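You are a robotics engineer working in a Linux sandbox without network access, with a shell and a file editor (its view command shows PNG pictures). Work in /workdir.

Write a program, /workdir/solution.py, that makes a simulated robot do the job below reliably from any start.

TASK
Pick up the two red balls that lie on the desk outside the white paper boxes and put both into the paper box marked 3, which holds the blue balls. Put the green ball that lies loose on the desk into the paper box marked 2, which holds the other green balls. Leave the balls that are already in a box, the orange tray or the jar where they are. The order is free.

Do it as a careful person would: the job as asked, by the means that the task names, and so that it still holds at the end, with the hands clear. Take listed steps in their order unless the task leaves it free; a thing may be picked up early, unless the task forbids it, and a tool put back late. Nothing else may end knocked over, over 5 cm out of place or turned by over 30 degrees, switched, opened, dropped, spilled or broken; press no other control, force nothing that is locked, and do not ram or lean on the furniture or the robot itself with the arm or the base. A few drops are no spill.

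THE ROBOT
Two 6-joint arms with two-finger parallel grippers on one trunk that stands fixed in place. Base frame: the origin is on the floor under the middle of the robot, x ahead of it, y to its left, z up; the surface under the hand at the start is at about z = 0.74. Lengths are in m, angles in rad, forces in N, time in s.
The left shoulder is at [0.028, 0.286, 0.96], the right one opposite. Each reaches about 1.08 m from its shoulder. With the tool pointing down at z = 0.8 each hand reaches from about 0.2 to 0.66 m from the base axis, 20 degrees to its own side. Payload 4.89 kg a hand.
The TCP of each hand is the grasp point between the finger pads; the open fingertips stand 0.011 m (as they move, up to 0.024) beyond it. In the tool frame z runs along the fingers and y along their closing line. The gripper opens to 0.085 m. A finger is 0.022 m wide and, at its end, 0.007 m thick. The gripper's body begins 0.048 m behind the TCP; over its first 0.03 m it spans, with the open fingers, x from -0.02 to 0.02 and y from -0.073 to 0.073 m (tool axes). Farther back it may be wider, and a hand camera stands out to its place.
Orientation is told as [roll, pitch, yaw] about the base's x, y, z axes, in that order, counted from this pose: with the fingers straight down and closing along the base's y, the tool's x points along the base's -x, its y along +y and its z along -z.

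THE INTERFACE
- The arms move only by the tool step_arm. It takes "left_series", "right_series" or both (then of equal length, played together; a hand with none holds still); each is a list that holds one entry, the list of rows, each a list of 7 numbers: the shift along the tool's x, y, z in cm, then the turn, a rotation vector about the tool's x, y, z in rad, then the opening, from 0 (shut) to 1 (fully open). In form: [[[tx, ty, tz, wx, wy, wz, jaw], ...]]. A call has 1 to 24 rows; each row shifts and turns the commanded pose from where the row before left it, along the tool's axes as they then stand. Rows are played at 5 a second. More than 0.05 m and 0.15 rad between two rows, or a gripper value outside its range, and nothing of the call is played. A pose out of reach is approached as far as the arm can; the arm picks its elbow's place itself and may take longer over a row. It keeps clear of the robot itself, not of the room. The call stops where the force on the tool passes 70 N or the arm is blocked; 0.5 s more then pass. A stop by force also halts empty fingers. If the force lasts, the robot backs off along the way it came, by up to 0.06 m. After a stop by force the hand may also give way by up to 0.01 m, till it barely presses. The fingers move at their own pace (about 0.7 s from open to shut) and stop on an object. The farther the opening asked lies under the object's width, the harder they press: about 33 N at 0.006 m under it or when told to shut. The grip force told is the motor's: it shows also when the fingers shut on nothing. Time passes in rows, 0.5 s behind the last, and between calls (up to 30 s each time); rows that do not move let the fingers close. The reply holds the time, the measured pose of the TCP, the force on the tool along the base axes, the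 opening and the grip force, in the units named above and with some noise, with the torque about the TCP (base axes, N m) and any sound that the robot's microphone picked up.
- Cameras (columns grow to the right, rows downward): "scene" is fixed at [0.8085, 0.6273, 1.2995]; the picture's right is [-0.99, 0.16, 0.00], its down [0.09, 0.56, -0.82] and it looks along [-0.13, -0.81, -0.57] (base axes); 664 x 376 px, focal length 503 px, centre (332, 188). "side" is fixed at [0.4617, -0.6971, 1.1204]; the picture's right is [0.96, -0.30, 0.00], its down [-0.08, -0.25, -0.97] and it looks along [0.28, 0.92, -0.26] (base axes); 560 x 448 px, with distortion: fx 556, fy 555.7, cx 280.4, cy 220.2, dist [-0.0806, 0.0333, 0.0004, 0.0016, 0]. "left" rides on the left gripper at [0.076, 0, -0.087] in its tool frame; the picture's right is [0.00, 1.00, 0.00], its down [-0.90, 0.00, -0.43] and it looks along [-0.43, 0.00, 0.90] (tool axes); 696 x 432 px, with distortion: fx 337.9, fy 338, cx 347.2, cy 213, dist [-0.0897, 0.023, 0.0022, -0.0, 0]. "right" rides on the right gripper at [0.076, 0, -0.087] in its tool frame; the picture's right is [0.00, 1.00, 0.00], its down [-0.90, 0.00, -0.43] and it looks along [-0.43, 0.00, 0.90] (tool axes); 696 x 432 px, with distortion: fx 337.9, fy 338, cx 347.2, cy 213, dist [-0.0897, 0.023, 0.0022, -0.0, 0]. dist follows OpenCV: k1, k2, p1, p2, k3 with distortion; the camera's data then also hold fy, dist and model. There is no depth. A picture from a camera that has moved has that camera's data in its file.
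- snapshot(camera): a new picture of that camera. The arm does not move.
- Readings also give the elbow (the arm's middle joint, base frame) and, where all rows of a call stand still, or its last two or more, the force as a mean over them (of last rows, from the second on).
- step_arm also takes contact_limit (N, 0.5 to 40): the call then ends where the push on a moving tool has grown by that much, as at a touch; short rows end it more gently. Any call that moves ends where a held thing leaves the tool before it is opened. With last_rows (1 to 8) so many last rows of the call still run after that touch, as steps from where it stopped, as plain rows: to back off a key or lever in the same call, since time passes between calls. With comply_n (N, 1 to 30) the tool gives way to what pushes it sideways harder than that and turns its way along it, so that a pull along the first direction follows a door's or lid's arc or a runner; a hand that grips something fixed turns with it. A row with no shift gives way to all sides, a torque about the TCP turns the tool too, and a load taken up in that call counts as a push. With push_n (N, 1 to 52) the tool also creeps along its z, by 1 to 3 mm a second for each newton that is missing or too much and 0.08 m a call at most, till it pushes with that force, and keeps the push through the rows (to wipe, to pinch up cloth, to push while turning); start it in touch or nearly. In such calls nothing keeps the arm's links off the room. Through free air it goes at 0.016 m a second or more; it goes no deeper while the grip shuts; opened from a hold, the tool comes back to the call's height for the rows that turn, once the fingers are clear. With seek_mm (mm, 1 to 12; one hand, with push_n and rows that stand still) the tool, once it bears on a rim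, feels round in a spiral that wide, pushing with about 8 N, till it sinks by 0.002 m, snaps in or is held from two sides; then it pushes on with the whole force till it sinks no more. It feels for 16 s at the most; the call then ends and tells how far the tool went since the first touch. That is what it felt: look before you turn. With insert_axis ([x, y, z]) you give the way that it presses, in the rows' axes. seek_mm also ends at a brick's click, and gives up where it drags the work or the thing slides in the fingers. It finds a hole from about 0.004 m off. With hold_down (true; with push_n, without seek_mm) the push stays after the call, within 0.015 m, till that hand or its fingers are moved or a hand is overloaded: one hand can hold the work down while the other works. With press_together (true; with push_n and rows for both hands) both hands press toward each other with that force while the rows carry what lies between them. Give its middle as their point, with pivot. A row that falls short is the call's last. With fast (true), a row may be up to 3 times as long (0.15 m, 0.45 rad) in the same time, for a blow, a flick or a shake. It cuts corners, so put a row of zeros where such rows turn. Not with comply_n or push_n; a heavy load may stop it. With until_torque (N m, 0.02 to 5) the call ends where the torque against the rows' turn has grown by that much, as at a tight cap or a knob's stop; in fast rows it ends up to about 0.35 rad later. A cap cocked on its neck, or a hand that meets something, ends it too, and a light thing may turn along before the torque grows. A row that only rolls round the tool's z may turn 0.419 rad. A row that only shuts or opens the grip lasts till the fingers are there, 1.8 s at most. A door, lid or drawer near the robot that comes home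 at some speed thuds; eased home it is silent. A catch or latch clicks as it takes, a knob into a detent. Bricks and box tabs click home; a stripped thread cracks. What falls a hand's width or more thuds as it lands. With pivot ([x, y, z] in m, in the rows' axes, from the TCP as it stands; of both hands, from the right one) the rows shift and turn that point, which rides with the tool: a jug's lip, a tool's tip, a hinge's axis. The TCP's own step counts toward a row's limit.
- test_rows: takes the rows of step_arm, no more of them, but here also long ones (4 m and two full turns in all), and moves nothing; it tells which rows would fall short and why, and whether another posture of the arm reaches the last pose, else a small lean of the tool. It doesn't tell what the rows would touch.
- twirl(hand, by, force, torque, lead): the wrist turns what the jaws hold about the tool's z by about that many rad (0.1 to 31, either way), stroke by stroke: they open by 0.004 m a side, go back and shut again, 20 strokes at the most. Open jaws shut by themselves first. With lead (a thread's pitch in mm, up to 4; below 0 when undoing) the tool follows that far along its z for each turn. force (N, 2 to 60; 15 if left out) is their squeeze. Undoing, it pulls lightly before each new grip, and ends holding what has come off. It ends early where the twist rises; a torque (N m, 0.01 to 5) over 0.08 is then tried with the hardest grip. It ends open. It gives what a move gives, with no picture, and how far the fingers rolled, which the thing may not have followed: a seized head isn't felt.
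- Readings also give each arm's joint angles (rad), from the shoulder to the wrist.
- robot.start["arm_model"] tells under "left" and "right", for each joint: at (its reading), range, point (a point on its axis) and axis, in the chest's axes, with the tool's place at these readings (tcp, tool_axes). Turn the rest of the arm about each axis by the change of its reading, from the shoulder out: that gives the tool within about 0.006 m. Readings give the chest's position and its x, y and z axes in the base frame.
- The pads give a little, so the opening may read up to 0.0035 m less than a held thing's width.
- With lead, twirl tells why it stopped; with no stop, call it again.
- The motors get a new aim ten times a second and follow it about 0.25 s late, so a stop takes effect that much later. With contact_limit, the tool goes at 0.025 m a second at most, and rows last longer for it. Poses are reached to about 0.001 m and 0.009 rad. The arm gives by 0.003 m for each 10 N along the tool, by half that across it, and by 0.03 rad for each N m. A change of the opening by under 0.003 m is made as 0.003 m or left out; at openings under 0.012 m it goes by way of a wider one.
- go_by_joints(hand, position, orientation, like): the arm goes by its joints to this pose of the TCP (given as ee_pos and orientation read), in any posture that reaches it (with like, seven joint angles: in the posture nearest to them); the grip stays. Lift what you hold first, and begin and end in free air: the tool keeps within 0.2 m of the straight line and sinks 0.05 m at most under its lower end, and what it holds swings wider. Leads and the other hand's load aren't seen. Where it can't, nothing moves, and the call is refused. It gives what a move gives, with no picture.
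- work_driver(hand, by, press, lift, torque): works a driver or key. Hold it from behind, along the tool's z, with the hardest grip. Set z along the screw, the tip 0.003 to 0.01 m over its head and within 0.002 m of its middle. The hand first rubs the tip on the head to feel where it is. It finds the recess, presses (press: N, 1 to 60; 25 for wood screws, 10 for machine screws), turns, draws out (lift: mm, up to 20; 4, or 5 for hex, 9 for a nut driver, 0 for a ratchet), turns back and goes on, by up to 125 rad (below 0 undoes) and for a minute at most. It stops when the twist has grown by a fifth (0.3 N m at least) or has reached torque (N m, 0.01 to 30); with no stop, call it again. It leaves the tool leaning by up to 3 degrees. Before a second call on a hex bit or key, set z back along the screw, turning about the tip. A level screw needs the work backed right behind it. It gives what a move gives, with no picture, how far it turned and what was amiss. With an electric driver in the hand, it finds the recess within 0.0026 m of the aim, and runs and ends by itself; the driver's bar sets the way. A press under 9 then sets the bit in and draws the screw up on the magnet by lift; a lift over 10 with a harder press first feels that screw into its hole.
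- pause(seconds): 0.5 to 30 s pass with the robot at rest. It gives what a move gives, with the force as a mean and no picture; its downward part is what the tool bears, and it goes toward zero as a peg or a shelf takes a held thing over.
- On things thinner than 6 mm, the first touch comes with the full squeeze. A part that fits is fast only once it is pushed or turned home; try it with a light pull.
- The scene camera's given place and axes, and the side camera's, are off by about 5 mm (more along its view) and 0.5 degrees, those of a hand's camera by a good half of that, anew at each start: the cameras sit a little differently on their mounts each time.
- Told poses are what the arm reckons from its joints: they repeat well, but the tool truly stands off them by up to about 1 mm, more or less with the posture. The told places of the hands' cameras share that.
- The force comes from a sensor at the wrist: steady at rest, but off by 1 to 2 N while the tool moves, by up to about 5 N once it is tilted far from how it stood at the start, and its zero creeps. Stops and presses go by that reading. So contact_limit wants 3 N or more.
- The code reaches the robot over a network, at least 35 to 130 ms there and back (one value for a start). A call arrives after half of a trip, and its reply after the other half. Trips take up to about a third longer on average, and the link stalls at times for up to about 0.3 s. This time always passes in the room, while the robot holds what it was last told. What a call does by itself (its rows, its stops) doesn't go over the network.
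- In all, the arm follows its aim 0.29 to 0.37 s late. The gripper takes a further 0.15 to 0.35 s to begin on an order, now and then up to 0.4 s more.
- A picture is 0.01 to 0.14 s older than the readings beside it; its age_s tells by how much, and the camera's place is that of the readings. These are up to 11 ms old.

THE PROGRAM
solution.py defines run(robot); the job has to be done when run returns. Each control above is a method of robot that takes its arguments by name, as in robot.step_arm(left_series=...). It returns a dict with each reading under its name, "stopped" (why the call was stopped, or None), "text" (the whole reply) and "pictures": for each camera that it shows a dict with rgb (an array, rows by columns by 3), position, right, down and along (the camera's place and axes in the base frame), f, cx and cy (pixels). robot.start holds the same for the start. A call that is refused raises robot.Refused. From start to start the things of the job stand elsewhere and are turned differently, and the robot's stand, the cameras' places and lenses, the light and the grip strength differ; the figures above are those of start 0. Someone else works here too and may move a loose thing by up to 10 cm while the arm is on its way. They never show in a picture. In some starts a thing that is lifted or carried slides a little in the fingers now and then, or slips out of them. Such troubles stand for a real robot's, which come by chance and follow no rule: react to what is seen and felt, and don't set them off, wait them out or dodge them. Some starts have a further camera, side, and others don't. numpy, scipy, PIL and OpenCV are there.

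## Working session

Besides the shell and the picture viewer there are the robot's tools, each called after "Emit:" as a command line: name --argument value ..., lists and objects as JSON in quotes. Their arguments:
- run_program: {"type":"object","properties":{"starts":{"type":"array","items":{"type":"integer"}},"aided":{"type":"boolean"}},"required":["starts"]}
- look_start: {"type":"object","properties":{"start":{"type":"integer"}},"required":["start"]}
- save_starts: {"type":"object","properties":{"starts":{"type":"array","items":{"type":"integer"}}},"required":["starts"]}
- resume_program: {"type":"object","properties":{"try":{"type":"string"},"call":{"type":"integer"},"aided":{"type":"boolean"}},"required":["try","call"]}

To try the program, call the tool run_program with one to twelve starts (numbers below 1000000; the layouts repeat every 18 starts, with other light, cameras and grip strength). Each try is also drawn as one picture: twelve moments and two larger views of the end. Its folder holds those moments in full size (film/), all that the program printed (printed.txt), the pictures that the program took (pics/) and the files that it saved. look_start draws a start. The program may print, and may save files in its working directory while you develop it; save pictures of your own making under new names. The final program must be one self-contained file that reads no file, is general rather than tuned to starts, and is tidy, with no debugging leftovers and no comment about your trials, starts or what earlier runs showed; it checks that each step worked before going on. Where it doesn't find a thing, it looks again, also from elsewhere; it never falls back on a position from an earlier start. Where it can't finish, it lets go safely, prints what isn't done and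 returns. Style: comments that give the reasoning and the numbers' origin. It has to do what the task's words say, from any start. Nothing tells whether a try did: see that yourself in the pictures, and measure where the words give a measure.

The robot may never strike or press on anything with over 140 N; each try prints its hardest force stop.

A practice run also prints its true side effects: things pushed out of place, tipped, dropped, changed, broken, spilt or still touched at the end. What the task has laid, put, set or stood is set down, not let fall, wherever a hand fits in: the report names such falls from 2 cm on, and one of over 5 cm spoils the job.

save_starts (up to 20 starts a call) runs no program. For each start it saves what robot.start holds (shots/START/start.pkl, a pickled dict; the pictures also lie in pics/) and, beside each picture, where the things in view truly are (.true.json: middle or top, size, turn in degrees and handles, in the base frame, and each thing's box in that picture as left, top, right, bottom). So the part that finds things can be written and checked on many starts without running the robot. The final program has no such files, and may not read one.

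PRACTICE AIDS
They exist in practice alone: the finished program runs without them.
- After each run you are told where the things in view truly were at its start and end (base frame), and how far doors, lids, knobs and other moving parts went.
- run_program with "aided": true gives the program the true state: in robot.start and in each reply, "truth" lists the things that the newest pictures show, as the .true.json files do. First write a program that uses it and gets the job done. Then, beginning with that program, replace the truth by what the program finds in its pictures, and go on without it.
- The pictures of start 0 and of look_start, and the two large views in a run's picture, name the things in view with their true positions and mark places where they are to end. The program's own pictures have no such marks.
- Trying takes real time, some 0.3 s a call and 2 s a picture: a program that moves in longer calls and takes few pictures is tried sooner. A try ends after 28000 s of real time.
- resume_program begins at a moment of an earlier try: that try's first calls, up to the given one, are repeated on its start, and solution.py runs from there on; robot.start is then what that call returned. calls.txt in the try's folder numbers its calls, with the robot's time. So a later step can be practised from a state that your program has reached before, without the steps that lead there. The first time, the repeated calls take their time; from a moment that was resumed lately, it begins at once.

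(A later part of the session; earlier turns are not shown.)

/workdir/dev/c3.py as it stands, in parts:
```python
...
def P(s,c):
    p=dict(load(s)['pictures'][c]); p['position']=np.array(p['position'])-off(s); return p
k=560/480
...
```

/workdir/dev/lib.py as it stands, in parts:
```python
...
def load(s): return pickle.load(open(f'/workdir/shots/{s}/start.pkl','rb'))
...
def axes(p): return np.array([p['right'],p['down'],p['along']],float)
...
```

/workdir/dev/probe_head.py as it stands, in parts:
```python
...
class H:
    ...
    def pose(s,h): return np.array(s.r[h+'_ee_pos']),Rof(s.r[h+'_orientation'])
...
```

View /workdir/dev/a.png

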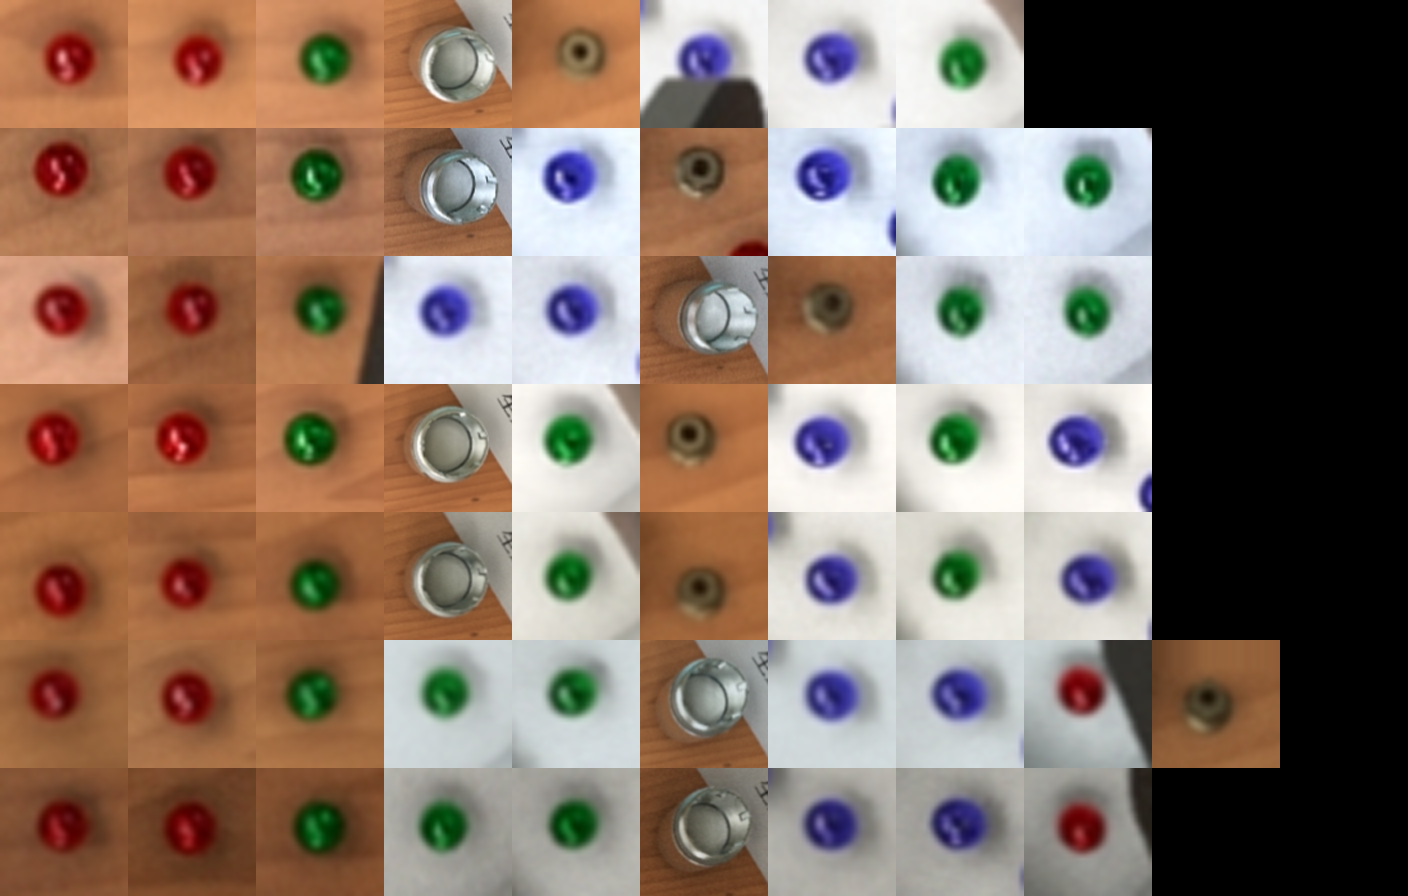

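```bash
cd /workdir/dev; cat > p1_head.py <<'E'
"""Put the loose red balls into box 3 and the loose green ball into box 2.

The job is a loop of one step: survey the desk with both hand cameras, choose a ball,
an arm and hand poses that keep clear of the things around, and move that ball. Any
surprise (a thing was moved, the grip is empty, an early touch) ends the step, and the
next survey shows how things stand. The last survey is the check that the job is done.

Lengths are in m, angles in rad, forces in N, positions in the base frame.
"""
from dataclasses import dataclass

import cv2
import numpy as np
from scipy import ndimage
from scipy.optimize import least_squares
from scipy.spatial.transform import Rotation

# Colour of the loose balls: how many there are, and the colour of the balls that tell
# their box from the others (box 3 holds the blue balls, box 2 the green ones).
JOB = {"red": (2, "blue"), "green": (1, "green")}

DESK_Z = 0.74           # as told; refined from the pictures, and felt at every grasp
BALL_R = 0.0075         # the balls are 15 mm marbles
RIM_HEIGHT = 0.048      # height of a paper box
BOX_SIDE = (0.085, 0.14)  # a box's rim measures 0.10 to 0.12 a side; bounds with slack
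BOX_FLOOR = 0.001       # thickness of a box's floor
WALL_FLARE = 0.010      # a wall's foot stands up to this far inside its bulging rim
CLUTTER_HEIGHT = 0.07   # the tallest small thing, the aluminium cup, measures 0.068
FULL_OPENING = 0.085


# ---------------------------------------------------------------------------------------
# The hand's shape
# ---------------------------------------------------------------------------------------

def tool_axes(yaw, tilt):
    """Tool axes (columns) for a hand turned by yaw and leaning about its closing line.

    The closing line stays level, so that both fingertips reach equally far down a ball.
    A positive tilt raises the camera's side. Takes numbers or arrays.
    """
    angles = np.stack(np.broadcast_arrays(yaw, tilt), axis=-1)
    return Rotation.from_euler("ZY", angles).as_matrix() @ np.diag([-1.0, 1.0, -1.0])


def fingertip(opening):
    """How far the fingertips stand beyond the TCP: 0.011 open, 0.024 shut.

    The fingers swing on links of 0.0575 that stand upright at an opening of 0.011.
    """
    return np.sqrt(0.0575 ** 2 - (opening / 2 - 0.0055) ** 2) - 0.033


def finger_parts(opening):
    """Both fingers as blocks of 8 corners in the tool frame, measured in side views."""
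    tip, gap = fingertip(opening), opening / 2
    swing = 0.066 + 0.1 * opening           # the linkage's widest point
    sections = [                            # z, half width in x, inner y, outer y
        (tip, 0.011, gap, gap + 0.0075),
        (tip - 0.034, 0.011, gap, gap + 0.012),
        (tip - 0.040, 0.0195, gap, gap + 0.031),
        (-0.075, 0.0195, 0.0, swing),
        (-0.100, 0.0195, 0.0, swing)]
    return [np.array([(x, side * y, z) for z, half, inner, outer in pair
                      for x in (-half, half) for y in (inner, outer)])
            for side in (-1, 1) for pair in zip(sections, sections[1:])]


def block(xs, ys, zs):
    return np.array([(x, y, z) for z in zs for x in xs for y in ys])


BODY_PARTS = [block((-0.038, 0.038), (-0.03, 0.03), (-0.10, -0.17)),      # palm and wrist
              block((0.06, 0.10), (-0.016, 0.016), (-0.08, -0.118)),      # camera
              block((-0.057, -0.035), (-0.018, 0.018), (-0.08, -0.12))]   # block opposite


def hand_points(opening):
    """Points on the hand's surface: 5 mm apart on the fingertips, wider farther up."""
    points = []
    for part in finger_parts(opening) + BODY_PARTS:
        corners = part.reshape(2, 2, 2, 3)
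        spacing = 0.005 if part[:, 2].max() > -0.02 else 0.012
        for axis in range(3):
            first, last = np.take(corners, 0, axis), np.take(corners, -1, axis)
            count = int(np.linalg.norm(last - first, axis=-1).max() / spacing) + 2
            corners = np.linspace(first, last, count, axis=axis)
        on_surface = np.ones(corners.shape[:3], bool)
        on_surface[1:-1, 1:-1, 1:-1] = False
        points.append(corners[on_surface])
    return np.vstack(points)


E
cat > p2_vision.py <<'E'
# ---------------------------------------------------------------------------------------
# Pictures
# ---------------------------------------------------------------------------------------

def grown(mask, pixels):
    """The mask grown by that many pixels (shrunk, if below zero)."""
    disc = cv2.getStructuringElement(cv2.MORPH_ELLIPSE, (2 * abs(pixels) + 1,) * 2)
    change = cv2.dilate if pixels > 0 else cv2.erode
    return change(mask.astype(np.uint8), disc).astype(bool)


@dataclass
class Spot:
    """A whole ball as one picture shows it."""
    view: "View"
    colour: str
    pixel: np.ndarray
    on_paper: bool


class View:
    """One picture, freed of distortion and split by colour, with its camera's pose."""

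    def __init__(self, camera, picture, desk_z, hand=None):
        """hand: corners (base frame) of the finger parts that hide some of the picture."""
        self.camera = camera
        self.told_position = np.array(picture["position"], float)
        self.told_axes = np.array([picture[k] for k in ("right", "down", "along")], float)
        self.correct(np.zeros(6))

        lens = np.array([[picture["f"], 0, picture["cx"]],
                         [0, picture.get("fy", picture["f"]), picture["cy"]], [0, 0, 1]])
        self.lens = lens.copy()
        self.lens[[0, 1], [0, 1]] *= 0.94   # keeps the corners that undistorting spreads
        self.size = picture["rgb"].shape[1::-1]
        maps = cv2.initUndistortRectifyMap(lens, np.array(picture.get("dist", [0.0] * 5)),
                                           None, self.lens, self.size, cv2.CV_32FC1)
        rgb = cv2.remap(picture["rgb"].astype(np.float32), *maps, cv2.INTER_LINEAR)
        blank = cv2.remap(np.ones(rgb.shape[:2], np.float32), *maps, cv2.INTER_LINEAR) < 1
        # The 6 px allow for the error of the camera's told place, seen from close by.
        self.seen = ~grown(blank, 2) & ~grown(self.outline_mask(hand or []), 6)

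        self.split_colours(rgb)
        self.spots = [spot for colour in self.colours
                      for spot in self.find_spots(colour, desk_z + BALL_R)]

    def correct(self, error):
        """Apply the camera's mounting error: a shift and a turn in its own axes."""
        self.position = self.told_position + error[:3] @ self.told_axes
        self.axes = Rotation.from_rotvec(error[3:]).as_matrix() @ self.told_axes

    def project(self, points):
        image = (np.asarray(points) - self.position) @ (self.lens @ self.axes).T
        return image[..., :2] / np.maximum(image[..., 2:], 1e-3)

    def on_level(self, pixels, z):
        """Where the pixels' rays meet the level z."""
        pixels = np.asarray(pixels, float)
        rays = np.concatenate([pixels, np.ones_like(pixels[..., :1])], axis=-1)
        rays = rays @ np.linalg.inv(self.lens).T @ self.axes
        return self.position + rays * (z - self.position[2]) / np.minimum(rays[..., 2:], -1e-3)

    def outline_mask(self, bodies):
        """The pixels that convex bodies, each given by its corners, cover."""
        mask = np.zeros(self.size[::-1], np.uint8)
        for corners in bodies:
            pixels = np.clip(self.project(corners), -1e4, 1e4).round().astype(np.int32)
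            cv2.fillConvexPoly(mask, cv2.convexHull(pixels), 1)
        return mask.astype(bool)

    def shows(self, mask, point):
        column, row = self.project(point).round().astype(int)
        return 0 <= column < self.size[0] and 0 <= row < self.size[1] and mask[row, column]

    def split_colours(self, rgb):
        """Masks from log ratios of the channels, which shade and exposure hardly change.

        Typical (warm, yellow): paper (0, 0), wood (0.4, 0.35), a red ball (1.4, 0.1), a
        green one (-1, 1), a blue one (0.1, -0.8). The bounds lie at the blurred edge
        between a ball and its ground. The 10 grey levels calm the noise of dark pixels.
        """
        red, green, blue = cv2.split(cv2.GaussianBlur(rgb, (0, 0), 0.7) + 10)
        warm, yellow = np.log(red / green), np.log(green / blue)
        colours = {"red": (warm - yellow > 0.35) & (warm > 0.3),
                   "green": (yellow - warm > 0.35) & (warm < 0.05) & (yellow > 0.12),
                   "blue": (yellow < -0.27) & (warm > -0.15)}
        # Closing and filling gives a ball back its white highlights.
        self.colours = {name: ndimage.binary_fill_holes(grown(grown(mask, 1), -1)) & self.seen
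                        for name, mask in colours.items()}

        # The colour cast is taken out by judging against this picture's own wood. Walls
        # that catch the wood's glow have under 0.65 of its tint.
        woody = self.seen & (warm > 0.22) & (warm < 0.75) & (yellow > 0.1) & (red > 45)
        woody &= np.abs(warm - yellow) < 0.3
        tint = warm + yellow
        wood_tint = np.median(tint[woody]) if woody.any() else 0.75
        wood_red = np.median(red[woody]) if woody.any() else 170
        self.wood = grown(grown(woody & (tint > 0.65 * wood_tint), -1), 1)
        self.paper = self.seen & (tint < 0.5 * wood_tint) & (green > 0.45 * wood_red)

    def find_spots(self, colour, level):
        """Discs of this colour that have a ball's size at that level."""
        mask = self.colours[colour]
        rows, columns = np.nonzero(mask)
        depth = (self.on_level(np.c_[columns, rows], level) - self.position) @ self.axes[2]
        radius = np.full(mask.shape, np.inf)
        radius[rows, columns] = self.lens[0, 0] * BALL_R / depth
        # Only a ball's middle lies that deep in the mask: this drops the thinner red pen
        # and parts balls that touch.
        inset = cv2.distanceTransform(mask.astype(np.uint8), cv2.DIST_L2, cv2.DIST_MASK_PRECISE)
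        cores, count = ndimage.label((inset > 0.72 * radius) & (radius > 2.5), np.ones((3, 3)))
        for core in range(1, count + 1):
            core_pixels = np.argwhere(cores == core)
            pixel = core_pixels.mean(axis=0)[::-1]
            size = radius[tuple(core_pixels[0])]
            # Off the picture's middle a ball is drawn out along the radius.
            slant = (pixel - self.lens[:2, 2]) / self.lens[0, 0]
            shape = np.linalg.inv(np.eye(2) + np.outer(slant, slant)) / size ** 2
            span = np.arange(-int(3 * size), int(3 * size) + 1)
            patch = pixel.round().astype(int) + np.stack(np.meshgrid(span, span), -1)
            at = tuple(np.clip(patch, 0, np.array(self.size) - 1).T[::-1])
            patch = patch.transpose(1, 0, 2)
            for _ in range(3):
                away = np.sqrt(np.einsum("...i,ij,...j", patch - pixel, shape, patch - pixel))
                disc = mask[at] & (away < 1.15)
                pixel = patch[disc].mean(axis=0) if disc.any() else pixel
            ring = (away > 1.3) & (away < 1.8)
            whole = mask[at][away < 0.9].mean() > 0.9 and self.seen[at][away < 1.2].all()
            if whole and mask[at][ring].mean() < 0.3:
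                yield Spot(self, colour, pixel, self.paper[at][ring].mean() > 0.5)


E
cat > p3_desk.py <<'E'
# ---------------------------------------------------------------------------------------
# What lies on the desk
# ---------------------------------------------------------------------------------------

@dataclass(eq=False)
class Ball:
    colour: str
    xy: np.ndarray
    spots: list

    @property
    def loose(self):
        """A ball in a box has paper all round it from every side."""
        return not all(spot.on_paper for spot in self.spots)


@dataclass(eq=False)
class Box:
    rim: np.ndarray     # corners of the rim's convex outline, x and y
    balls: list

    def inset(self, xy):
        """How far a point lies inside the rim (below zero: outside)."""
        return cv2.pointPolygonTest(self.rim.astype(np.float32), tuple(map(float, xy)), True)

    def count(self, colour):
        return sum(ball.colour == colour for ball in self.balls)


def find_balls(views, desk_z):
    """Balls that two or more views, given in their order in time, show at one place."""
    level, balls = desk_z + BALL_R, []
    for view in views:
        places = [view.on_level(spot.pixel, level)[:2] for spot in view.spots]
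        # Nearest pairs first. Cameras that are not yet calibrated disagree by up to 12 mm.
        pairs = sorted((np.linalg.norm(ball.xy - xy), i, k)
                       for i, xy in enumerate(places) for k, ball in enumerate(balls)
                       if ball.colour == view.spots[i].colour)
        new = set(range(len(places)))
        for distance, i, k in pairs:
            if distance < 0.012 and i in new and balls[k].spots[-1].view is not view:
                new.remove(i)
                balls[k].spots.append(view.spots[i])
                balls[k].xy = balls[k].xy + (places[i] - balls[k].xy) / len(balls[k].spots)
        # Bare wood where a ball was seen before: it has been moved since.
        bare = grown(view.wood, -4)
        balls = [ball for ball in balls if ball.spots[-1].view is view
                 or not view.shows(bare, [*ball.xy, level])]
        balls += [Ball(view.spots[i].colour, places[i], [view.spots[i]]) for i in sorted(new)]
    return [ball for ball in balls if len(ball.spots) >= 2]


def calibrate(views, balls):
    """The hand cameras' mounting errors and the desk's height, from balls seen in turn.

    A mounting error turns with the hand and a ball does not, so views at different yaws
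    tell them apart. The told tolerances (3 mm, 0.3 degrees) hold what they leave open.
    """
    cameras = sorted({view.camera for view in views})
    tolerance = np.r_[np.tile([0.003] * 3 + [0.005] * 3, len(cameras)), 0.005]

    def unpack(unknowns):
        values = unknowns[:len(tolerance)] * tolerance
        return dict(zip(cameras, values[:-1].reshape(-1, 6))), DESK_Z + values[-1]

    def misfit(unknowns):
        errors, desk_z = unpack(unknowns)
        for view in views:
            view.correct(errors[view.camera])
        misses = [unknowns]
        for ball in balls:
            places = np.array([spot.view.on_level(spot.pixel, desk_z + BALL_R)[:2]
                               for spot in ball.spots])
            misses.append((places - places.mean(axis=0)).ravel() / 0.0006)   # about 0.5 px
        return np.concatenate(misses)

    return unpack(least_squares(misfit, np.zeros(len(tolerance)), loss="soft_l1").x)


class Desk:
    """The balls, the boxes and the height of everything else, from a set of views."""

    CELL = 0.002
    CELLS = 360             # 0.72 m square: all of the desk that the arms reach
    LAYER = 0.004
    LAYERS = 45             # up to 0.18 m: as high as the hand's wide parts come at work
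    FAR = 0.02              # more room than this makes no difference

    def __init__(self, views, desk_z, middle):
        self.z = desk_z
        self.origin = np.asarray(middle) - self.CELL * self.CELLS / 2
        self.xy = self.origin + self.CELL * np.indices((self.CELLS,) * 2).transpose(1, 2, 0)
        self.balls = [ball for ball in find_balls(views, desk_z)
                      if np.abs(ball.xy - middle).max() < self.CELL * self.CELLS / 2]
        self.boxes = self.find_boxes(views)
        self.height = self.carve(views)

    def from_above(self, view, mask, height):
        """The mask as it falls on the grid at that height over the desk."""
        corner = np.array([*self.origin, self.z + height]) - view.position
        grid = np.column_stack([[0, self.CELL, 0], [self.CELL, 0, 0], corner])
        flags = cv2.INTER_NEAREST | cv2.WARP_INVERSE_MAP
        return cv2.warpPerspective(mask.astype(np.uint8), view.lens @ view.axes @ grid,
                                   (self.CELLS,) * 2, flags=flags).astype(bool)

    def find_boxes(self, views):
        """A box's mouth is what, at the rim's height, shows paper from every side."""
        paper = np.zeros((self.CELLS,) * 2, int)
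        other = np.zeros((self.CELLS,) * 2, bool)
        for view in views:
            # Balls, and the numbers on the walls, count as part of the box.
            white = view.paper | grown(sum(view.colours.values()) > 0, 3) & ~view.wood
            white = ndimage.binary_fill_holes(grown(grown(white, 2), -2))
            paper += self.from_above(view, white & view.seen, RIM_HEIGHT)
            other |= self.from_above(view, ~white & view.seen, RIM_HEIGHT)
        mouths = ndimage.binary_fill_holes((paper >= 2) & ~other)
        # Shrinking by 16 mm parts neighbours; each gets its own corners back afterwards.
        cores, count = ndimage.label(grown(mouths, -8))
        distance, nearest = ndimage.distance_transform_edt(cores == 0, return_indices=True)
        owner = cores[tuple(nearest)] * (mouths & (distance <= 12))
        boxes = []
        for label in range(1, count + 1):
            points = self.xy[owner == label].astype(np.float32)
            sides = cv2.minAreaRect(points * 1000)[1]
            filled = len(points) * (self.CELL * 1000) ** 2 / (sides[0] * sides[1])
            if BOX_SIDE[0] < min(sides) / 1000 and max(sides) / 1000 < BOX_SIDE[1] and filled > 0.75:
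                box = Box(cv2.convexHull(points)[:, 0].astype(float), [])
                box.balls = [ball for ball in self.balls
                             if not ball.loose and box.inset(ball.xy) > 0]
                boxes.append(box)
        return boxes

    def cells_in(self, box):
        mask = np.zeros((self.CELLS,) * 2, np.uint8)
        corners = ((box.rim - self.origin) / self.CELL).round().astype(np.int32)
        return cv2.fillConvexPoly(mask, corners[:, ::-1].copy(), 1).astype(bool)

    def carve(self, views):
        """The height up to which each cell may be taken by something other than a ball.

        A ray that ends on bare wood has crossed free air, and so has a ray that enters a
        box's mouth. All else counts as solid from its top down, which also covers the
        cup, whose polished wall mirrors the wood.
        """
        free = np.zeros((self.LAYERS, self.CELLS, self.CELLS), bool)
        for view in views:
            bare = view.wood.copy()
            for ball in self.balls:
                if ball.loose:
                    bare |= self.ball_mask(view, ball) & grown(view.colours[ball.colour], 4)
            mouths = [np.c_[box.rim, np.full(len(box.rim), self.z + RIM_HEIGHT)]
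                      for box in self.boxes]
            open_above = bare | grown(view.outline_mask(mouths), 3) & view.seen
            for layer in range(self.LAYERS):
                height = (layer + 0.5) * self.LAYER
                free[layer] |= self.from_above(view, bare if height < RIM_HEIGHT else open_above, height)
        tops = np.arange(1, self.LAYERS + 1)[:, None, None] * self.LAYER
        return (tops * ~free).max(axis=0)

    def ball_mask(self, view, ball):
        reach = (-1.5 * BALL_R, 1.5 * BALL_R)
        return view.outline_mask([block(reach, reach, (0, 2 * BALL_R)) + [*ball.xy, self.z]])


E
cat p1_head.py p2_vision.py p3_desk.py > sol.py
cat > t1.py <<'E'
from sol import *
import pickle,glob,time,sys
def mk(f):
    V=pickle.load(open(f,'rb')); views=[]; tr={}
    Rc=np.array([[0,1,0],[-0.9028,0,-0.430],[-0.430,0,0.9028]])
    for c,r in V[:6]:
        p=r['pictures'][c]; A=np.array([p['right'],p['down'],p['along']]); R=A.T@Rc; t=p['position']-R@[0.076,0,-0.087]
        views.append(View(c,p,DESK_Z,[q@R.T+t for q in finger_parts(0.085)]))
        for t in r['truth']: tr[(t['name'],*t['centre'])]=t
    return views,list(tr.values()),V
if __name__=='__main__':
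  ims=[]
  for f in sorted(glob.glob('../runs/003*/views.pkl')):
    t0=time.time(); views,tr,V=mk(f); t1=time.time()
    balls=find_balls(views,DESK_Z)
    T=np.array([t['centre'][:2] for t in tr if t['name']=='ball'])
    e0=[np.linalg.norm(T-b.xy,axis=1).min()*1000 for b in balls]
    err,z=calibrate(views,balls)
    for v in views: v.correct(err[v.camera])
    t2=time.time();D=Desk(views,z,(0.82,-0.02));t3=time.time()
    print(f[8:19],'z %.4f'%z,'spots',[len(v.spots) for v in views],'pre %.1f'%max(e0),' '.join('%s%s%d:%.1f'%(b.colour[0],'L' if b.loose else '',len(b.spots),np.linalg.norm(T-b.xy,axis=1).min()*1000) for b in D.balls),[(''.join(b.colour[0] for b in x.balls),*map(int,cv2.minAreaRect((x.rim*1000).astype(np.float32))[1])) for x in D.boxes],'%.1f %.1f %.1f'%(t1-t0,t2-t1,t3-t2))
    im=cv2.applyColorMap((np.clip(D.height/0.12,0,1)*255).astype(np.uint8),cv2.COLORMAP_JET)
    px=lambda xy:((np.array(xy)-D.origin)/D.CELL).round().astype(np.int32)[...,::-1].copy()
    for x in D.boxes: cv2.polylines(im,[px(x.rim)],True,(0,0,0))
    for b in D.balls: cv2.circle(im,tuple(map(int,px(b.xy))),4,(255,255,255))
    for t in tr:
        if 'cup' in t['name']: cv2.circle(im,tuple(map(int,px(t['centre'][:2]))),15,(255,255,255))
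    ims.append(cv2.resize(im[40:340,20:340],None,fx=1.5,fy=1.5,interpolation=cv2.INTER_NEAREST))
    if len(ims)==2:
        o=[]
        for v in views:
            m=np.zeros(v.wood.shape+(3,),np.uint8); m[~v.seen]=60; m[v.wood]=(40,90,140); m[v.paper]=230
            for c,k in dict(red=(0,0,255),green=(0,255,0),blue=(255,0,0)).items(): m[v.colours[c]]=k
            for s in v.spots: cv2.circle(m,tuple(s.pixel.round().astype(int).tolist()),12,(255,0,255))
            o.append(m)
        cv2.imwrite('b.png',cv2.resize(np.vstack([np.hstack(o[:3]),np.hstack(o[3:])]),None,fx=.75,fy=.75,interpolation=cv2.INTER_AREA))
  cv2.imwrite('a.png',np.vstack([np.hstack(ims[i:i+3]) for i in (0,3)]))
E
python3 t1.py
```

```text
003_start21 z 0.7338 spots [8, 8, 7, 13, 6, 7] pre 3.4 r4:4.1 rL6:2.2 rL6:2.2 g5:2.3 g5:1.4 gL6:1.5 b5:0.9 b6:1.5 [('r', 109, 129), ('gg', 118, 119), ('bb', 123, 117), ('', 107, 133)] 0.5 0.1 0.3
003_start23 z 0.7385 spots [7, 8, 6, 9, 8, 8] pre 116.9 rL2:101.2 r4:4.2 g6:2.5 g5:1.8 gL5:2.1 b6:0.9 b6:1.0 rL2:115.7 rL4:2.8 rL5:3.2 [('r', 106, 126), ('gg', 116, 118), ('bb', 120, 117), ('', 105, 132)] 0.5 0.1 0.3
003_start24 z 0.7348 spots [9, 6, 6, 7, 8, 6] pre 102.4 rL2:103.9 r3:3.4 rL6:2.9 rL5:2.2 g5:1.6 g6:1.4 gL4:2.4 b6:1.2 b5:1.8 [('r', 108, 131), ('gg', 118, 119), ('bb', 123, 117), ('', 105, 134)] 0.5 0.1 0.3
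003_start25 z 0.7401 spots [6, 8, 8, 9, 8, 8] pre 1.5 r5:0.7 g6:0.8 g6:0.6 gL6:0.5 b6:1.0 b6:1.3 rL4:0.5 rL5:0.4 [('r', 107, 127), ('gg', 116, 117), ('bb', 120, 115), ('', 108, 129)] 0.5 0.1 0.3
003_start27 z 0.7357 spots [8, 7, 6, 9, 8, 9] pre 3.1 r4:3.1 rL5:0.9 rL5:2.3 g6:2.3 g6:1.7 gL6:1.3 b5:2.8 b5:3.6 [('r', 107, 128), ('gg', 117, 120), ('bb', 123, 117), ('', 110, 131)] 0.5 0.1 0.3
003_start28 z 0.7364 spots [7, 7, 7, 9, 7, 9] pre 1.8 r4:1.9 rL5:1.5 rL5:1.8 g6:0.9 g6:0.7 b5:2.1 b4:2.7 gL5:1.7 [('r', 107, 133), ('gg', 116, 119), ('bb', 121, 118)] 0.5 0.1 0.2
003_start29 z 0.7469 spots [7, 8, 8, 7, 8, 8] pre 2.5 r4:3.4 rL6:1.8 g6:1.5 g6:0.7 gL6:2.4 b5:1.4 b5:1.4 rL5:3.4 [('r', 105, 131), ('gg', 113, 115), ('bb', 118, 114), ('', 107, 128)] 0.4 0.1 0.3
003_start30 z 0.7312 spots [7, 8, 5, 7, 8, 10] pre 4.3 r4:4.2 rL5:4.3 g6:1.8 g6:1.2 gL5:3.5 b5:2.2 b5:3.0 rL5:3.6 [('r', 109, 136), ('gg', 118, 120), ('bb', 124, 118), ('', 108, 133)] 0.5 0.1 0.2
003_start31 z 0.7410 spots [10, 7, 5, 6, 7, 7] pre 2.6 r4:0.6 rL5:1.3 g6:0.7 g6:0.7 gL4:0.6 b5:1.4 b5:1.8 rL4:1.2 [('r', 107, 125), ('gg', 116, 118), ('bb', 121, 115), ('', 106, 130)] 0.5 0.1 0.3
003_start33 z 0.7335 spots [6, 9, 8, 9, 7, 9] pre 108.1 r4:2.5 rL5:3.5 g6:0.6 g6:1.0 b5:3.1 b4:3.9 rL2:102.7 rL2:112.3 rL5:3.2 gL5:4.0 [('r', 108, 127), ('gg', 117, 119), ('bb', 122, 118)] 0.4 0.1 0.2
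```

View /workdir/dev/a.png

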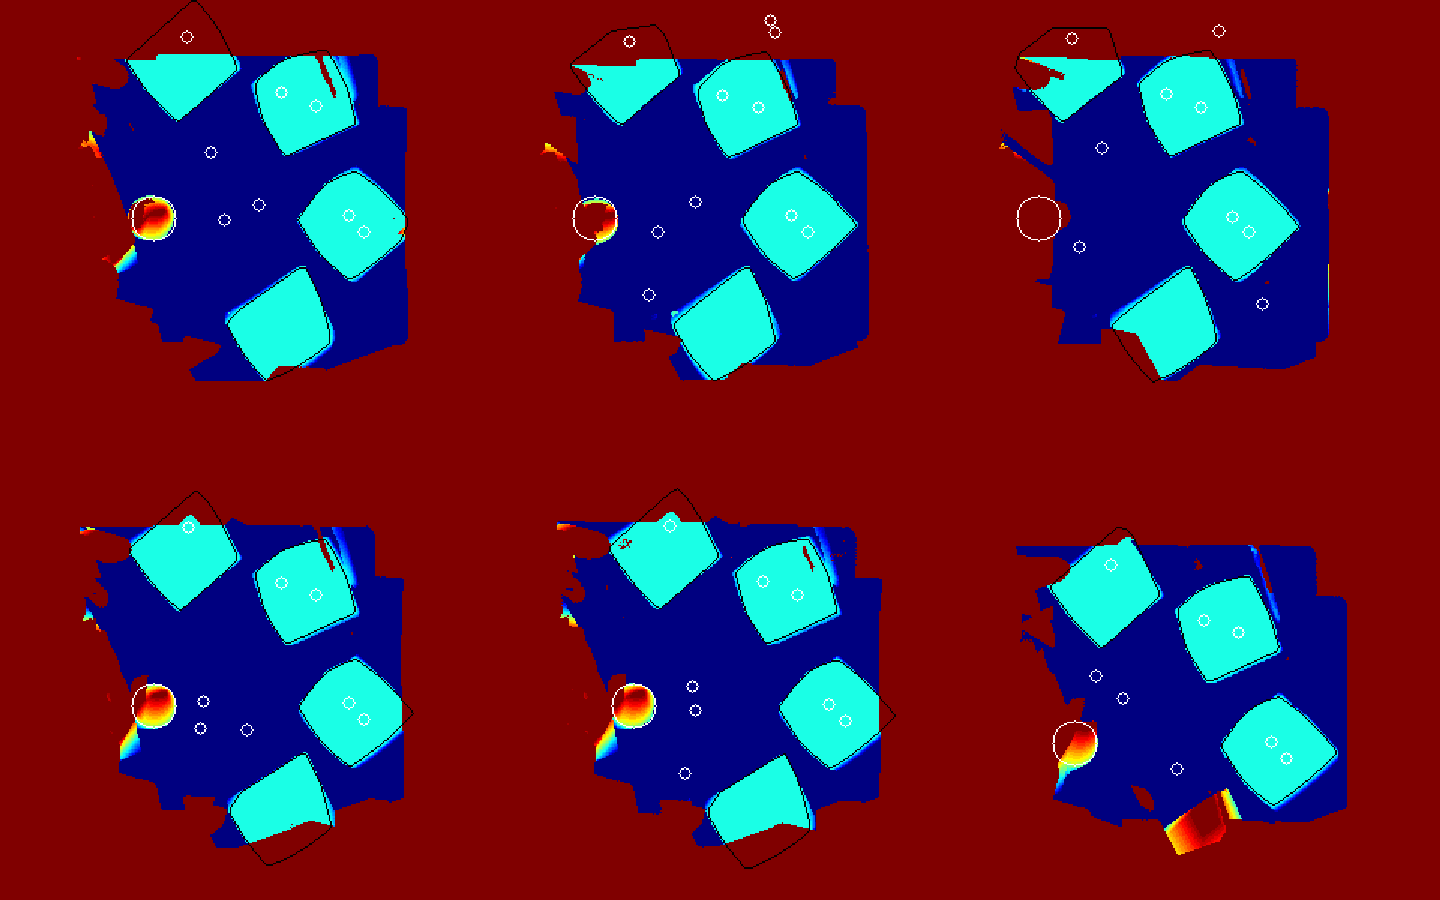

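View /workdir/dev/b.png

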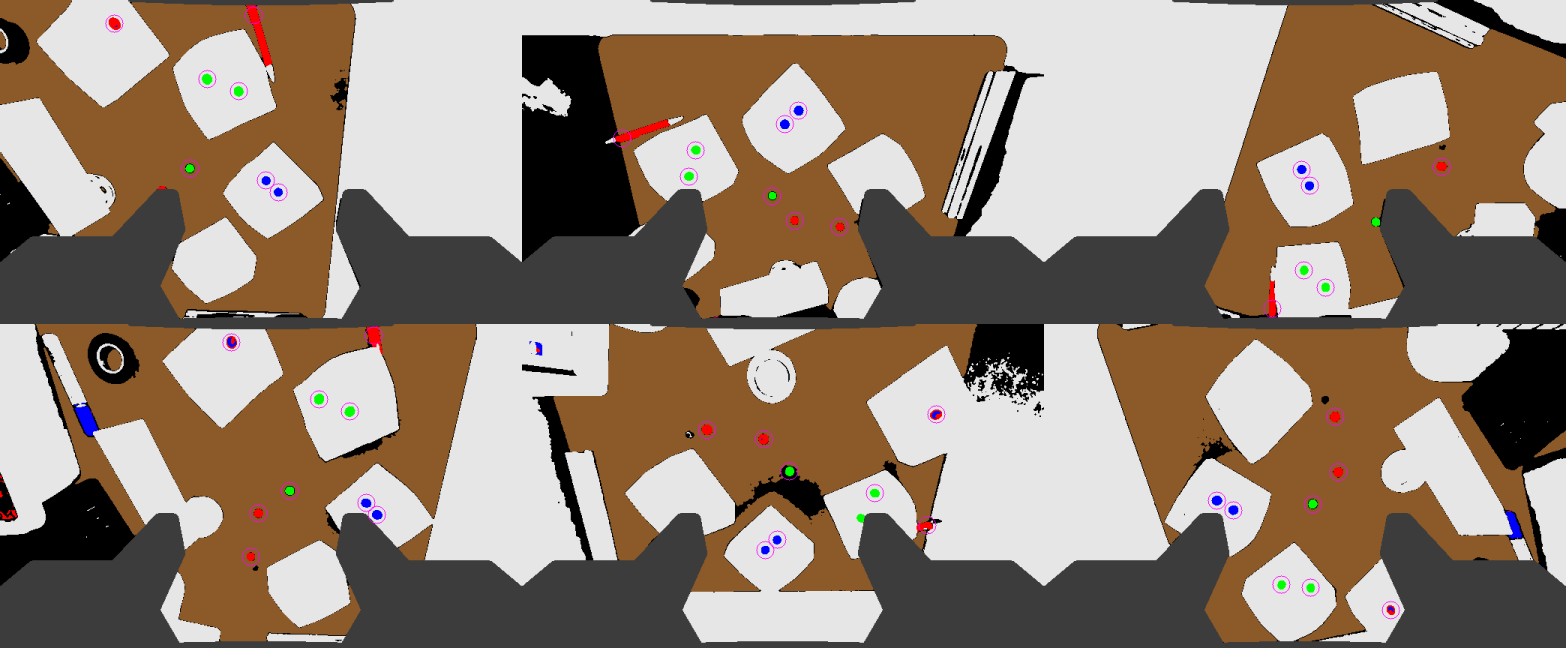

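```bash
cd /workdir/dev; sed -i 's/"blue": (yellow < -0.27) & (warm > -0.15)}/"blue": (yellow < -0.27) \& (warm > -0.15) \& (warm < 0.35)}/' p2_vision.py; cat p1_head.py p2_vision.py p3_desk.py > sol.py; cat > t2.py <<'E'
from t1 import *
np.set_printoptions(precision=1,suppress=True,linewidth=200)
for f in sorted(glob.glob('../runs/003*/views.pkl')):
    views,tr,V=mk(f); T=np.array([t['centre'] for t in tr if t['name']=='ball']); T[:,2]-=0.0005
    for cam in('left','right'):
        obs=[]
        for i,v in enumerate(views):
            if v.camera!=cam: continue
            for s in v.spots:
                d=np.linalg.norm(T[:,:2]-v.on_level(s.pixel,.748)[:2],axis=1)
                if d.min()<0.01: obs.append((i,v,s.pixel,T[d.argmin()]))
        def res(e):
            o=[]
            for i,v,px,X in obs: v.correct(e); o.append((v.on_level(px,X[2])-X)[:2]*1000)
            return np.array(o)
        e=least_squares(lambda e:np.r_[res(e).ravel()/.5,e/([.003]*3+[.005]*3)],np.zeros(6)).x; r=res(e); I=np.array([o[0] for o in obs])
        print(f[17:19],cam[0],e*1000,'rms %.2f'%np.sqrt((r**2).mean()),*[r[I==i].mean(0) for i in sorted(set(I))])
E
python3 t2.py
```

```text
21 l [ 2.5 -2.1 -3.2  0.4 -6.   2.5] rms 0.50 [-0.2 -0.6] [ 0.2 -0.4] [ 0.4 -0.4]
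21 r [ 1.5  3.9  1.3 -3.7  2.6 -3.9] rms 1.41 [ 0.1 -1.7] [-0.6 -1.3] [-1.4 -1.1]
23 l [ 1.3  0.  -4.9  1.  -4.7 -0.9] rms 0.35 [ 0.4 -0.2] [0.2 0.2] [0.2 0.1]
23 r [3.8 2.3 2.4 1.5 5.5 1.1] rms 1.60 [2.5 0.4] [ 1.5 -0.6] [ 1.7 -1.4]
24 l [ 0.4 -3.4  2.9  1.7 -3.2  0.5] rms 0.59 [ 0.5 -0.3] [0.8 0.2] [0.4 0.5]
24 r [ 2.4  1.7  0.7  2.8  2.1 -2.6] rms 0.88 [ 0.9 -1. ] [ 0.2 -0.7] [-0.3 -1.3]
25 l [-1.3 -0.2 -0.9  1.9  0.4 -0.9] rms 0.56 [0.7 0.1] [ 0.4 -0. ] [0.5 0.7]
25 r [ 1.2 -0.5  0.4  7.2 -2.9 -1.5] rms 0.39 [0.2 0.4] [0.3 0.1] [0.3 0.1]
27 l [-1.   4.1  7.2 -7.7  1.5 -1.7] rms 0.79 [1.  0.4] [0.3 0.6] [0.5 1.1]
27 r [ 0.1 -0.6 -5.9 -1.4 -5.4  3.3] rms 0.73 [-0.9 -1. ] [-0.5 -0.1] [-0.8 -0.1]
28 l [-0.6  1.3 -1.8  3.4  1.9 -4.8] rms 0.58 [ 0.6 -0.4] [0.5 0. ] [0.6 0.3]
28 r [ 2.   4.  -3.5 -3.5 -0.8  0.7] rms 0.76 [ 0.9 -1. ] [ 0.2 -0.5] [ 0. -1.]
29 l [ 2.3  0.3 -1.7  3.4 -1.3 -2.1] rms 0.28 [ 0.2 -0.1] [ 0.2 -0.1] [0.2 0.2]
29 r [-0.1  0.2  0.9  0.9  2.3  2.6] rms 1.23 [-0.1  1.9] [0.3 1. ] [1.4 1. ]
30 l [-3.  -0.1  5.  -1.9  4.6  1.3] rms 0.37 [ 0.4 -0.1] [0.2 0.1] [0.4 0.2]
30 r [ 1.9  2.9 -1.4 -2.1  6.4  1.9] rms 1.64 [ 1.7 -2.3] [ 0.5 -1.5] [-0.8 -2.1]
31 l [ 1.9 -0.1 -0.5 -0.4  1.   4.6] rms 0.71 [0.9 0.1] [0.5 0.4] [0.4 1.1]
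31 r [-1.1 -1.4  6.   5.9 -0.   0.6] rms 0.72 [0.8 0.6] [0.5 0.4] [ 1.1 -0.2]
33 l [-0.6  2.1 -4.1 -0.3 -1.9 -2.7] rms 0.59 [ 0.8 -0. ] [0.4 0.2] [0.4 0.5]
33 r [-1.1  4.8  0.3 -0.7 -6.8  4.8] rms 1.10 [ 1.  -1.3] [ 0.6 -0.7] [-0.2 -1.7]
```

```bash
cd /workdir/dev; python3 - <<'E'
s=open('p3_desk.py').read()
a=s.index("        for ball in balls:\n            places = np.array([spot.view.on_level"); b=s.index("        return np.concatenate(misses)")
s=s[:a]+'''        for spots in sightings:
            places = np.array([spot.view.on_level(spot.pixel, desk_z + BALL_R)[:2]
                               for spot in spots])
            misses.append((places - places.mean(axis=0)).ravel() / 0.0005)   # about 0.5 px
'''+s[b:]
s=s.replace('''
    def unpack(unknowns):''','''    # Each arm reckons its own place up to 2 mm off, so the two are not compared.
    sightings = [[spot for spot in ball.spots if spot.view.camera == camera]
                 for ball in balls for camera in cameras]
    sightings = [spots for spots in sightings if len(spots) >= 2]

    def unpack(unknowns):''')
open('p3_desk.py','w').write(s)
s=open('p2_vision.py').read()
s=s.replace('''            if whole and mask[at][ring].mean() < 0.3:
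                yield Spot(self, colour, pixel, self.paper[at][ring].mean() > 0.5)''','''            if whole and mask[at][ring].mean() < 0.3:
                sp=Spot(self, colour, pixel, self.paper[at][ring].mean() > 0.5)
                sp.dbg=(size,inset[cores==core].max()/size,mask[at][away < 0.9].mean(),mask[at][(away>.7)&(away<.95)].mean(),mask[at][ring].mean(),len(core_pixels)/size**2)
                yield sp''')
open('p2_dbg.py','w').write(s)
E
cat p1_head.py p2_dbg.py p3_desk.py > sol.py; python3 t1.py | cut -c1-150; cat > t3.py <<'E'
from t1 import *
np.set_printoptions(precision=2,suppress=True,linewidth=200)
G=[];B=[]
for f in sorted(glob.glob('../runs/003*/views.pkl')):
    views,tr,V=mk(f); T=np.array([t['centre'] for t in tr if t['name']=='ball'])
    for v in views:
        for s in v.spots:
            d=np.linalg.norm(T[:,:2]-v.on_level(s.pixel,.748)[:2],axis=1).min()
            (G if d<0.01 else B).append((s.dbg,s.colour,s.on_paper))
print('size inset fill edgefill ring core')
for c in ('red','green','blue'):
  for p in (0,1):
    g=np.array([x[0] for x in G if x[1]==c and x[2]==p])
    if len(g): print(c,p,len(g),np.percentile(g,0,axis=0),np.percentile(g,5,axis=0),np.percentile(g,95,axis=0),np.percentile(g,100,axis=0))
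for b in B: print(np.array(b[0]),b[1])
E
python3 t3.py
```

```text
003_start21 z 0.7378 spots [8, 8, 7, 13, 6, 7] pre 3.4 r4:3.3 rL6:1.8 rL6:1.7 g5:1.6 g5:1.3 gL6:1.5 b5:0.4 b6:0.4 [('r', 105, 127), ('gg', 115, 118), 
003_start23 z 0.7386 spots [7, 8, 6, 9, 8, 8] pre 116.9 rL2:101.3 r4:1.7 g6:0.8 g5:0.9 gL5:1.6 b6:1.6 b6:1.9 rL2:116.4 rL4:2.2 rL5:1.9 [('r', 107, 126
003_start24 z 0.7410 spots [9, 6, 6, 7, 8, 6] pre 102.4 rL2:100.9 r3:1.1 rL6:0.8 rL5:0.6 g5:0.9 g6:1.6 gL4:1.2 b6:0.9 b5:1.0 [('r', 105, 129), ('gg', 
003_start25 z 0.7396 spots [6, 8, 8, 9, 8, 8] pre 1.5 r5:0.2 g6:0.5 g6:0.3 gL6:0.7 b6:1.1 b6:1.4 rL4:0.6 rL5:0.5 [('r', 108, 127), ('gg', 116, 117), (
003_start27 z 0.7436 spots [8, 7, 6, 9, 8, 9] pre 3.1 r4:0.9 rL5:0.9 rL5:1.6 g6:0.6 g6:0.6 gL6:0.6 b5:0.3 b5:0.5 [('r', 104, 125), ('gg', 113, 117), (
003_start28 z 0.7388 spots [7, 7, 7, 9, 7, 9] pre 1.8 r4:1.5 rL5:1.1 rL5:1.1 g6:0.9 g6:0.7 b5:1.3 b4:1.7 gL5:1.2 [('r', 106, 131), ('gg', 116, 118), (
003_start29 z 0.7397 spots [7, 8, 8, 7, 8, 8] pre 2.5 r4:0.9 rL6:0.9 g6:1.2 g6:0.9 gL6:1.0 b5:1.4 b5:1.7 rL5:1.3 [('r', 108, 134), ('gg', 115, 118), (
003_start30 z 0.7420 spots [7, 8, 5, 7, 8, 10] pre 4.3 r4:1.3 rL5:0.6 g6:1.2 g6:2.1 gL5:1.2 b5:1.6 b5:1.6 rL5:1.4 [('r', 105, 133), ('gg', 114, 113), 
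003_start31 z 0.7396 spots [10, 7, 5, 6, 7, 7] pre 2.6 r4:0.8 rL5:1.2 g6:0.8 g6:0.6 gL4:1.1 b5:1.9 b5:2.4 rL4:1.4 [('r', 106, 126), ('gg', 116, 118), 
003_start33 z 0.7385 spots [6, 9, 8, 9, 7, 9] pre 108.1 r4:0.8 rL5:2.0 g6:0.4 g6:1.1 b5:1.8 b4:2.3 rL2:101.2 rL2:111.0 rL5:1.7 gL5:2.2 [('r', 106, 124
size inset fill edgefill ring core
red 0 101 [5.22 0.86 0.99 0.82 0.   0.17] [5.44 0.91 1.   0.93 0.   0.23] [6.66 1.03 1.   1.   0.   0.49] [7.   1.07 1.   1.   0.   0.53]
red 1 40 [5.4  0.87 0.98 0.79 0.   0.21] [5.41 0.87 1.   0.85 0.   0.24] [7.28 0.99 1.   1.   0.   0.52] [7.28 1.   1.   1.   0.   0.61]
green 0 52 [5.35 0.85 0.95 0.67 0.   0.06] [5.48 0.86 0.97 0.73 0.   0.12] [6.65 0.94 1.   1.   0.   0.32] [6.81 0.96 1.   1.   0.   0.34]
green 1 116 [5.55 0.87 0.99 0.9  0.   0.15] [5.78 0.92 1.   1.   0.   0.26] [6.75 1.04 1.   1.   0.   0.5 ] [6.83 1.08 1.   1.   0.   0.58]
blue 1 104 [5.28 0.85 0.98 0.74 0.   0.13] [5.42 0.89 1.   0.9  0.   0.18] [6.73 1.01 1.   1.   0.   0.44] [6.95 1.09 1.   1.   0.   0.6 ]
[4.77 1.05 1.   1.   0.   0.7 ] blue
[7.37 0.96 0.97 0.85 0.28 0.46] red
[6.66 1.14 0.97 0.87 0.28 1.02] red
[6.27 1.01 0.93 0.77 0.17 0.43] red
[6.09 0.82 0.93 0.85 0.21 0.08] red
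[6.09 0.82 0.95 0.87 0.23 0.46] red
[7.35 0.86 0.97 0.88 0.29 0.7 ] red
[6.31 0.79 0.91 0.71 0.17 0.05] red
[5.72 0.87 0.97 0.87 0.26 0.67] red
[7.36 1.09 0.99 0.95 0.25 1.26] red
[5.72 0.78 0.95 0.79 0.17 0.15] red
[7.35 0.83 0.96 0.84 0.29 0.57] red
[7.35 0.95 0.99 0.89 0.23 0.94] red
[4.78 1.13 1.   1.   0.05 1.09] blue
[5.79 0.86 1.   0.9  0.27 0.48] red
[5.96 0.98 0.97 0.85 0.17 0.59] red
[4.75 1.05 1.   0.97 0.11 0.8 ] blue
[7.09 0.76 0.91 0.72 0.15 0.02] red
[7.01 0.91 0.93 0.75 0.23 0.2 ] red
[5.96 1.01 0.98 0.85 0.14 0.53] red
[6.19 0.82 0.97 0.86 0.3  0.26] blue
[5.86 0.85 0.92 0.77 0.25 0.23] red
[5.72 1.11 0.98 0.93 0.09 1.07] red
[5.55 0.92 0.97 0.93 0.11 0.91] red
[5.52 0.91 0.97 0.88 0.24 0.69] red
[5.85 0.85 0.91 0.76 0.23 0.58] red
[6.35 1.15 1.   1.   0.22 1.46] blue
[5.87 0.85 0.93 0.78 0.22 0.23] red
[5.7  1.11 0.98 0.95 0.14 1.08] red
[5.84 0.92 0.94 0.8  0.26 0.76] red
[6.36 0.85 0.95 0.8  0.26 0.37] red
[5.65 1.03 0.98 0.95 0.26 1.13] red
[5.75 0.87 0.97 0.85 0.07 0.58] red
[6.17 0.99 0.98 0.94 0.12 0.84] blue
[7.14 0.75 0.91 0.75 0.16 0.04] red
[7.11 0.76 0.91 0.77 0.25 0.04] red
[7.   0.77 0.92 0.75 0.3  0.08] red
[6.36 0.79 0.91 0.71 0.29 0.02] red
[6.34 0.79 0.91 0.69 0.3  0.05] red
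[5.86 0.85 0.95 0.84 0.27 0.26] red
[5.74 1.11 1.   1.   0.12 1.3 ] red
[5.56 1.14 1.   1.   0.14 1.68] red
[5.54 0.9  0.92 0.77 0.27 0.46] red
[5.86 0.97 0.99 0.96 0.28 1.05] red
[6.33 1.12 1.   1.   0.2  1.2 ] blue
```

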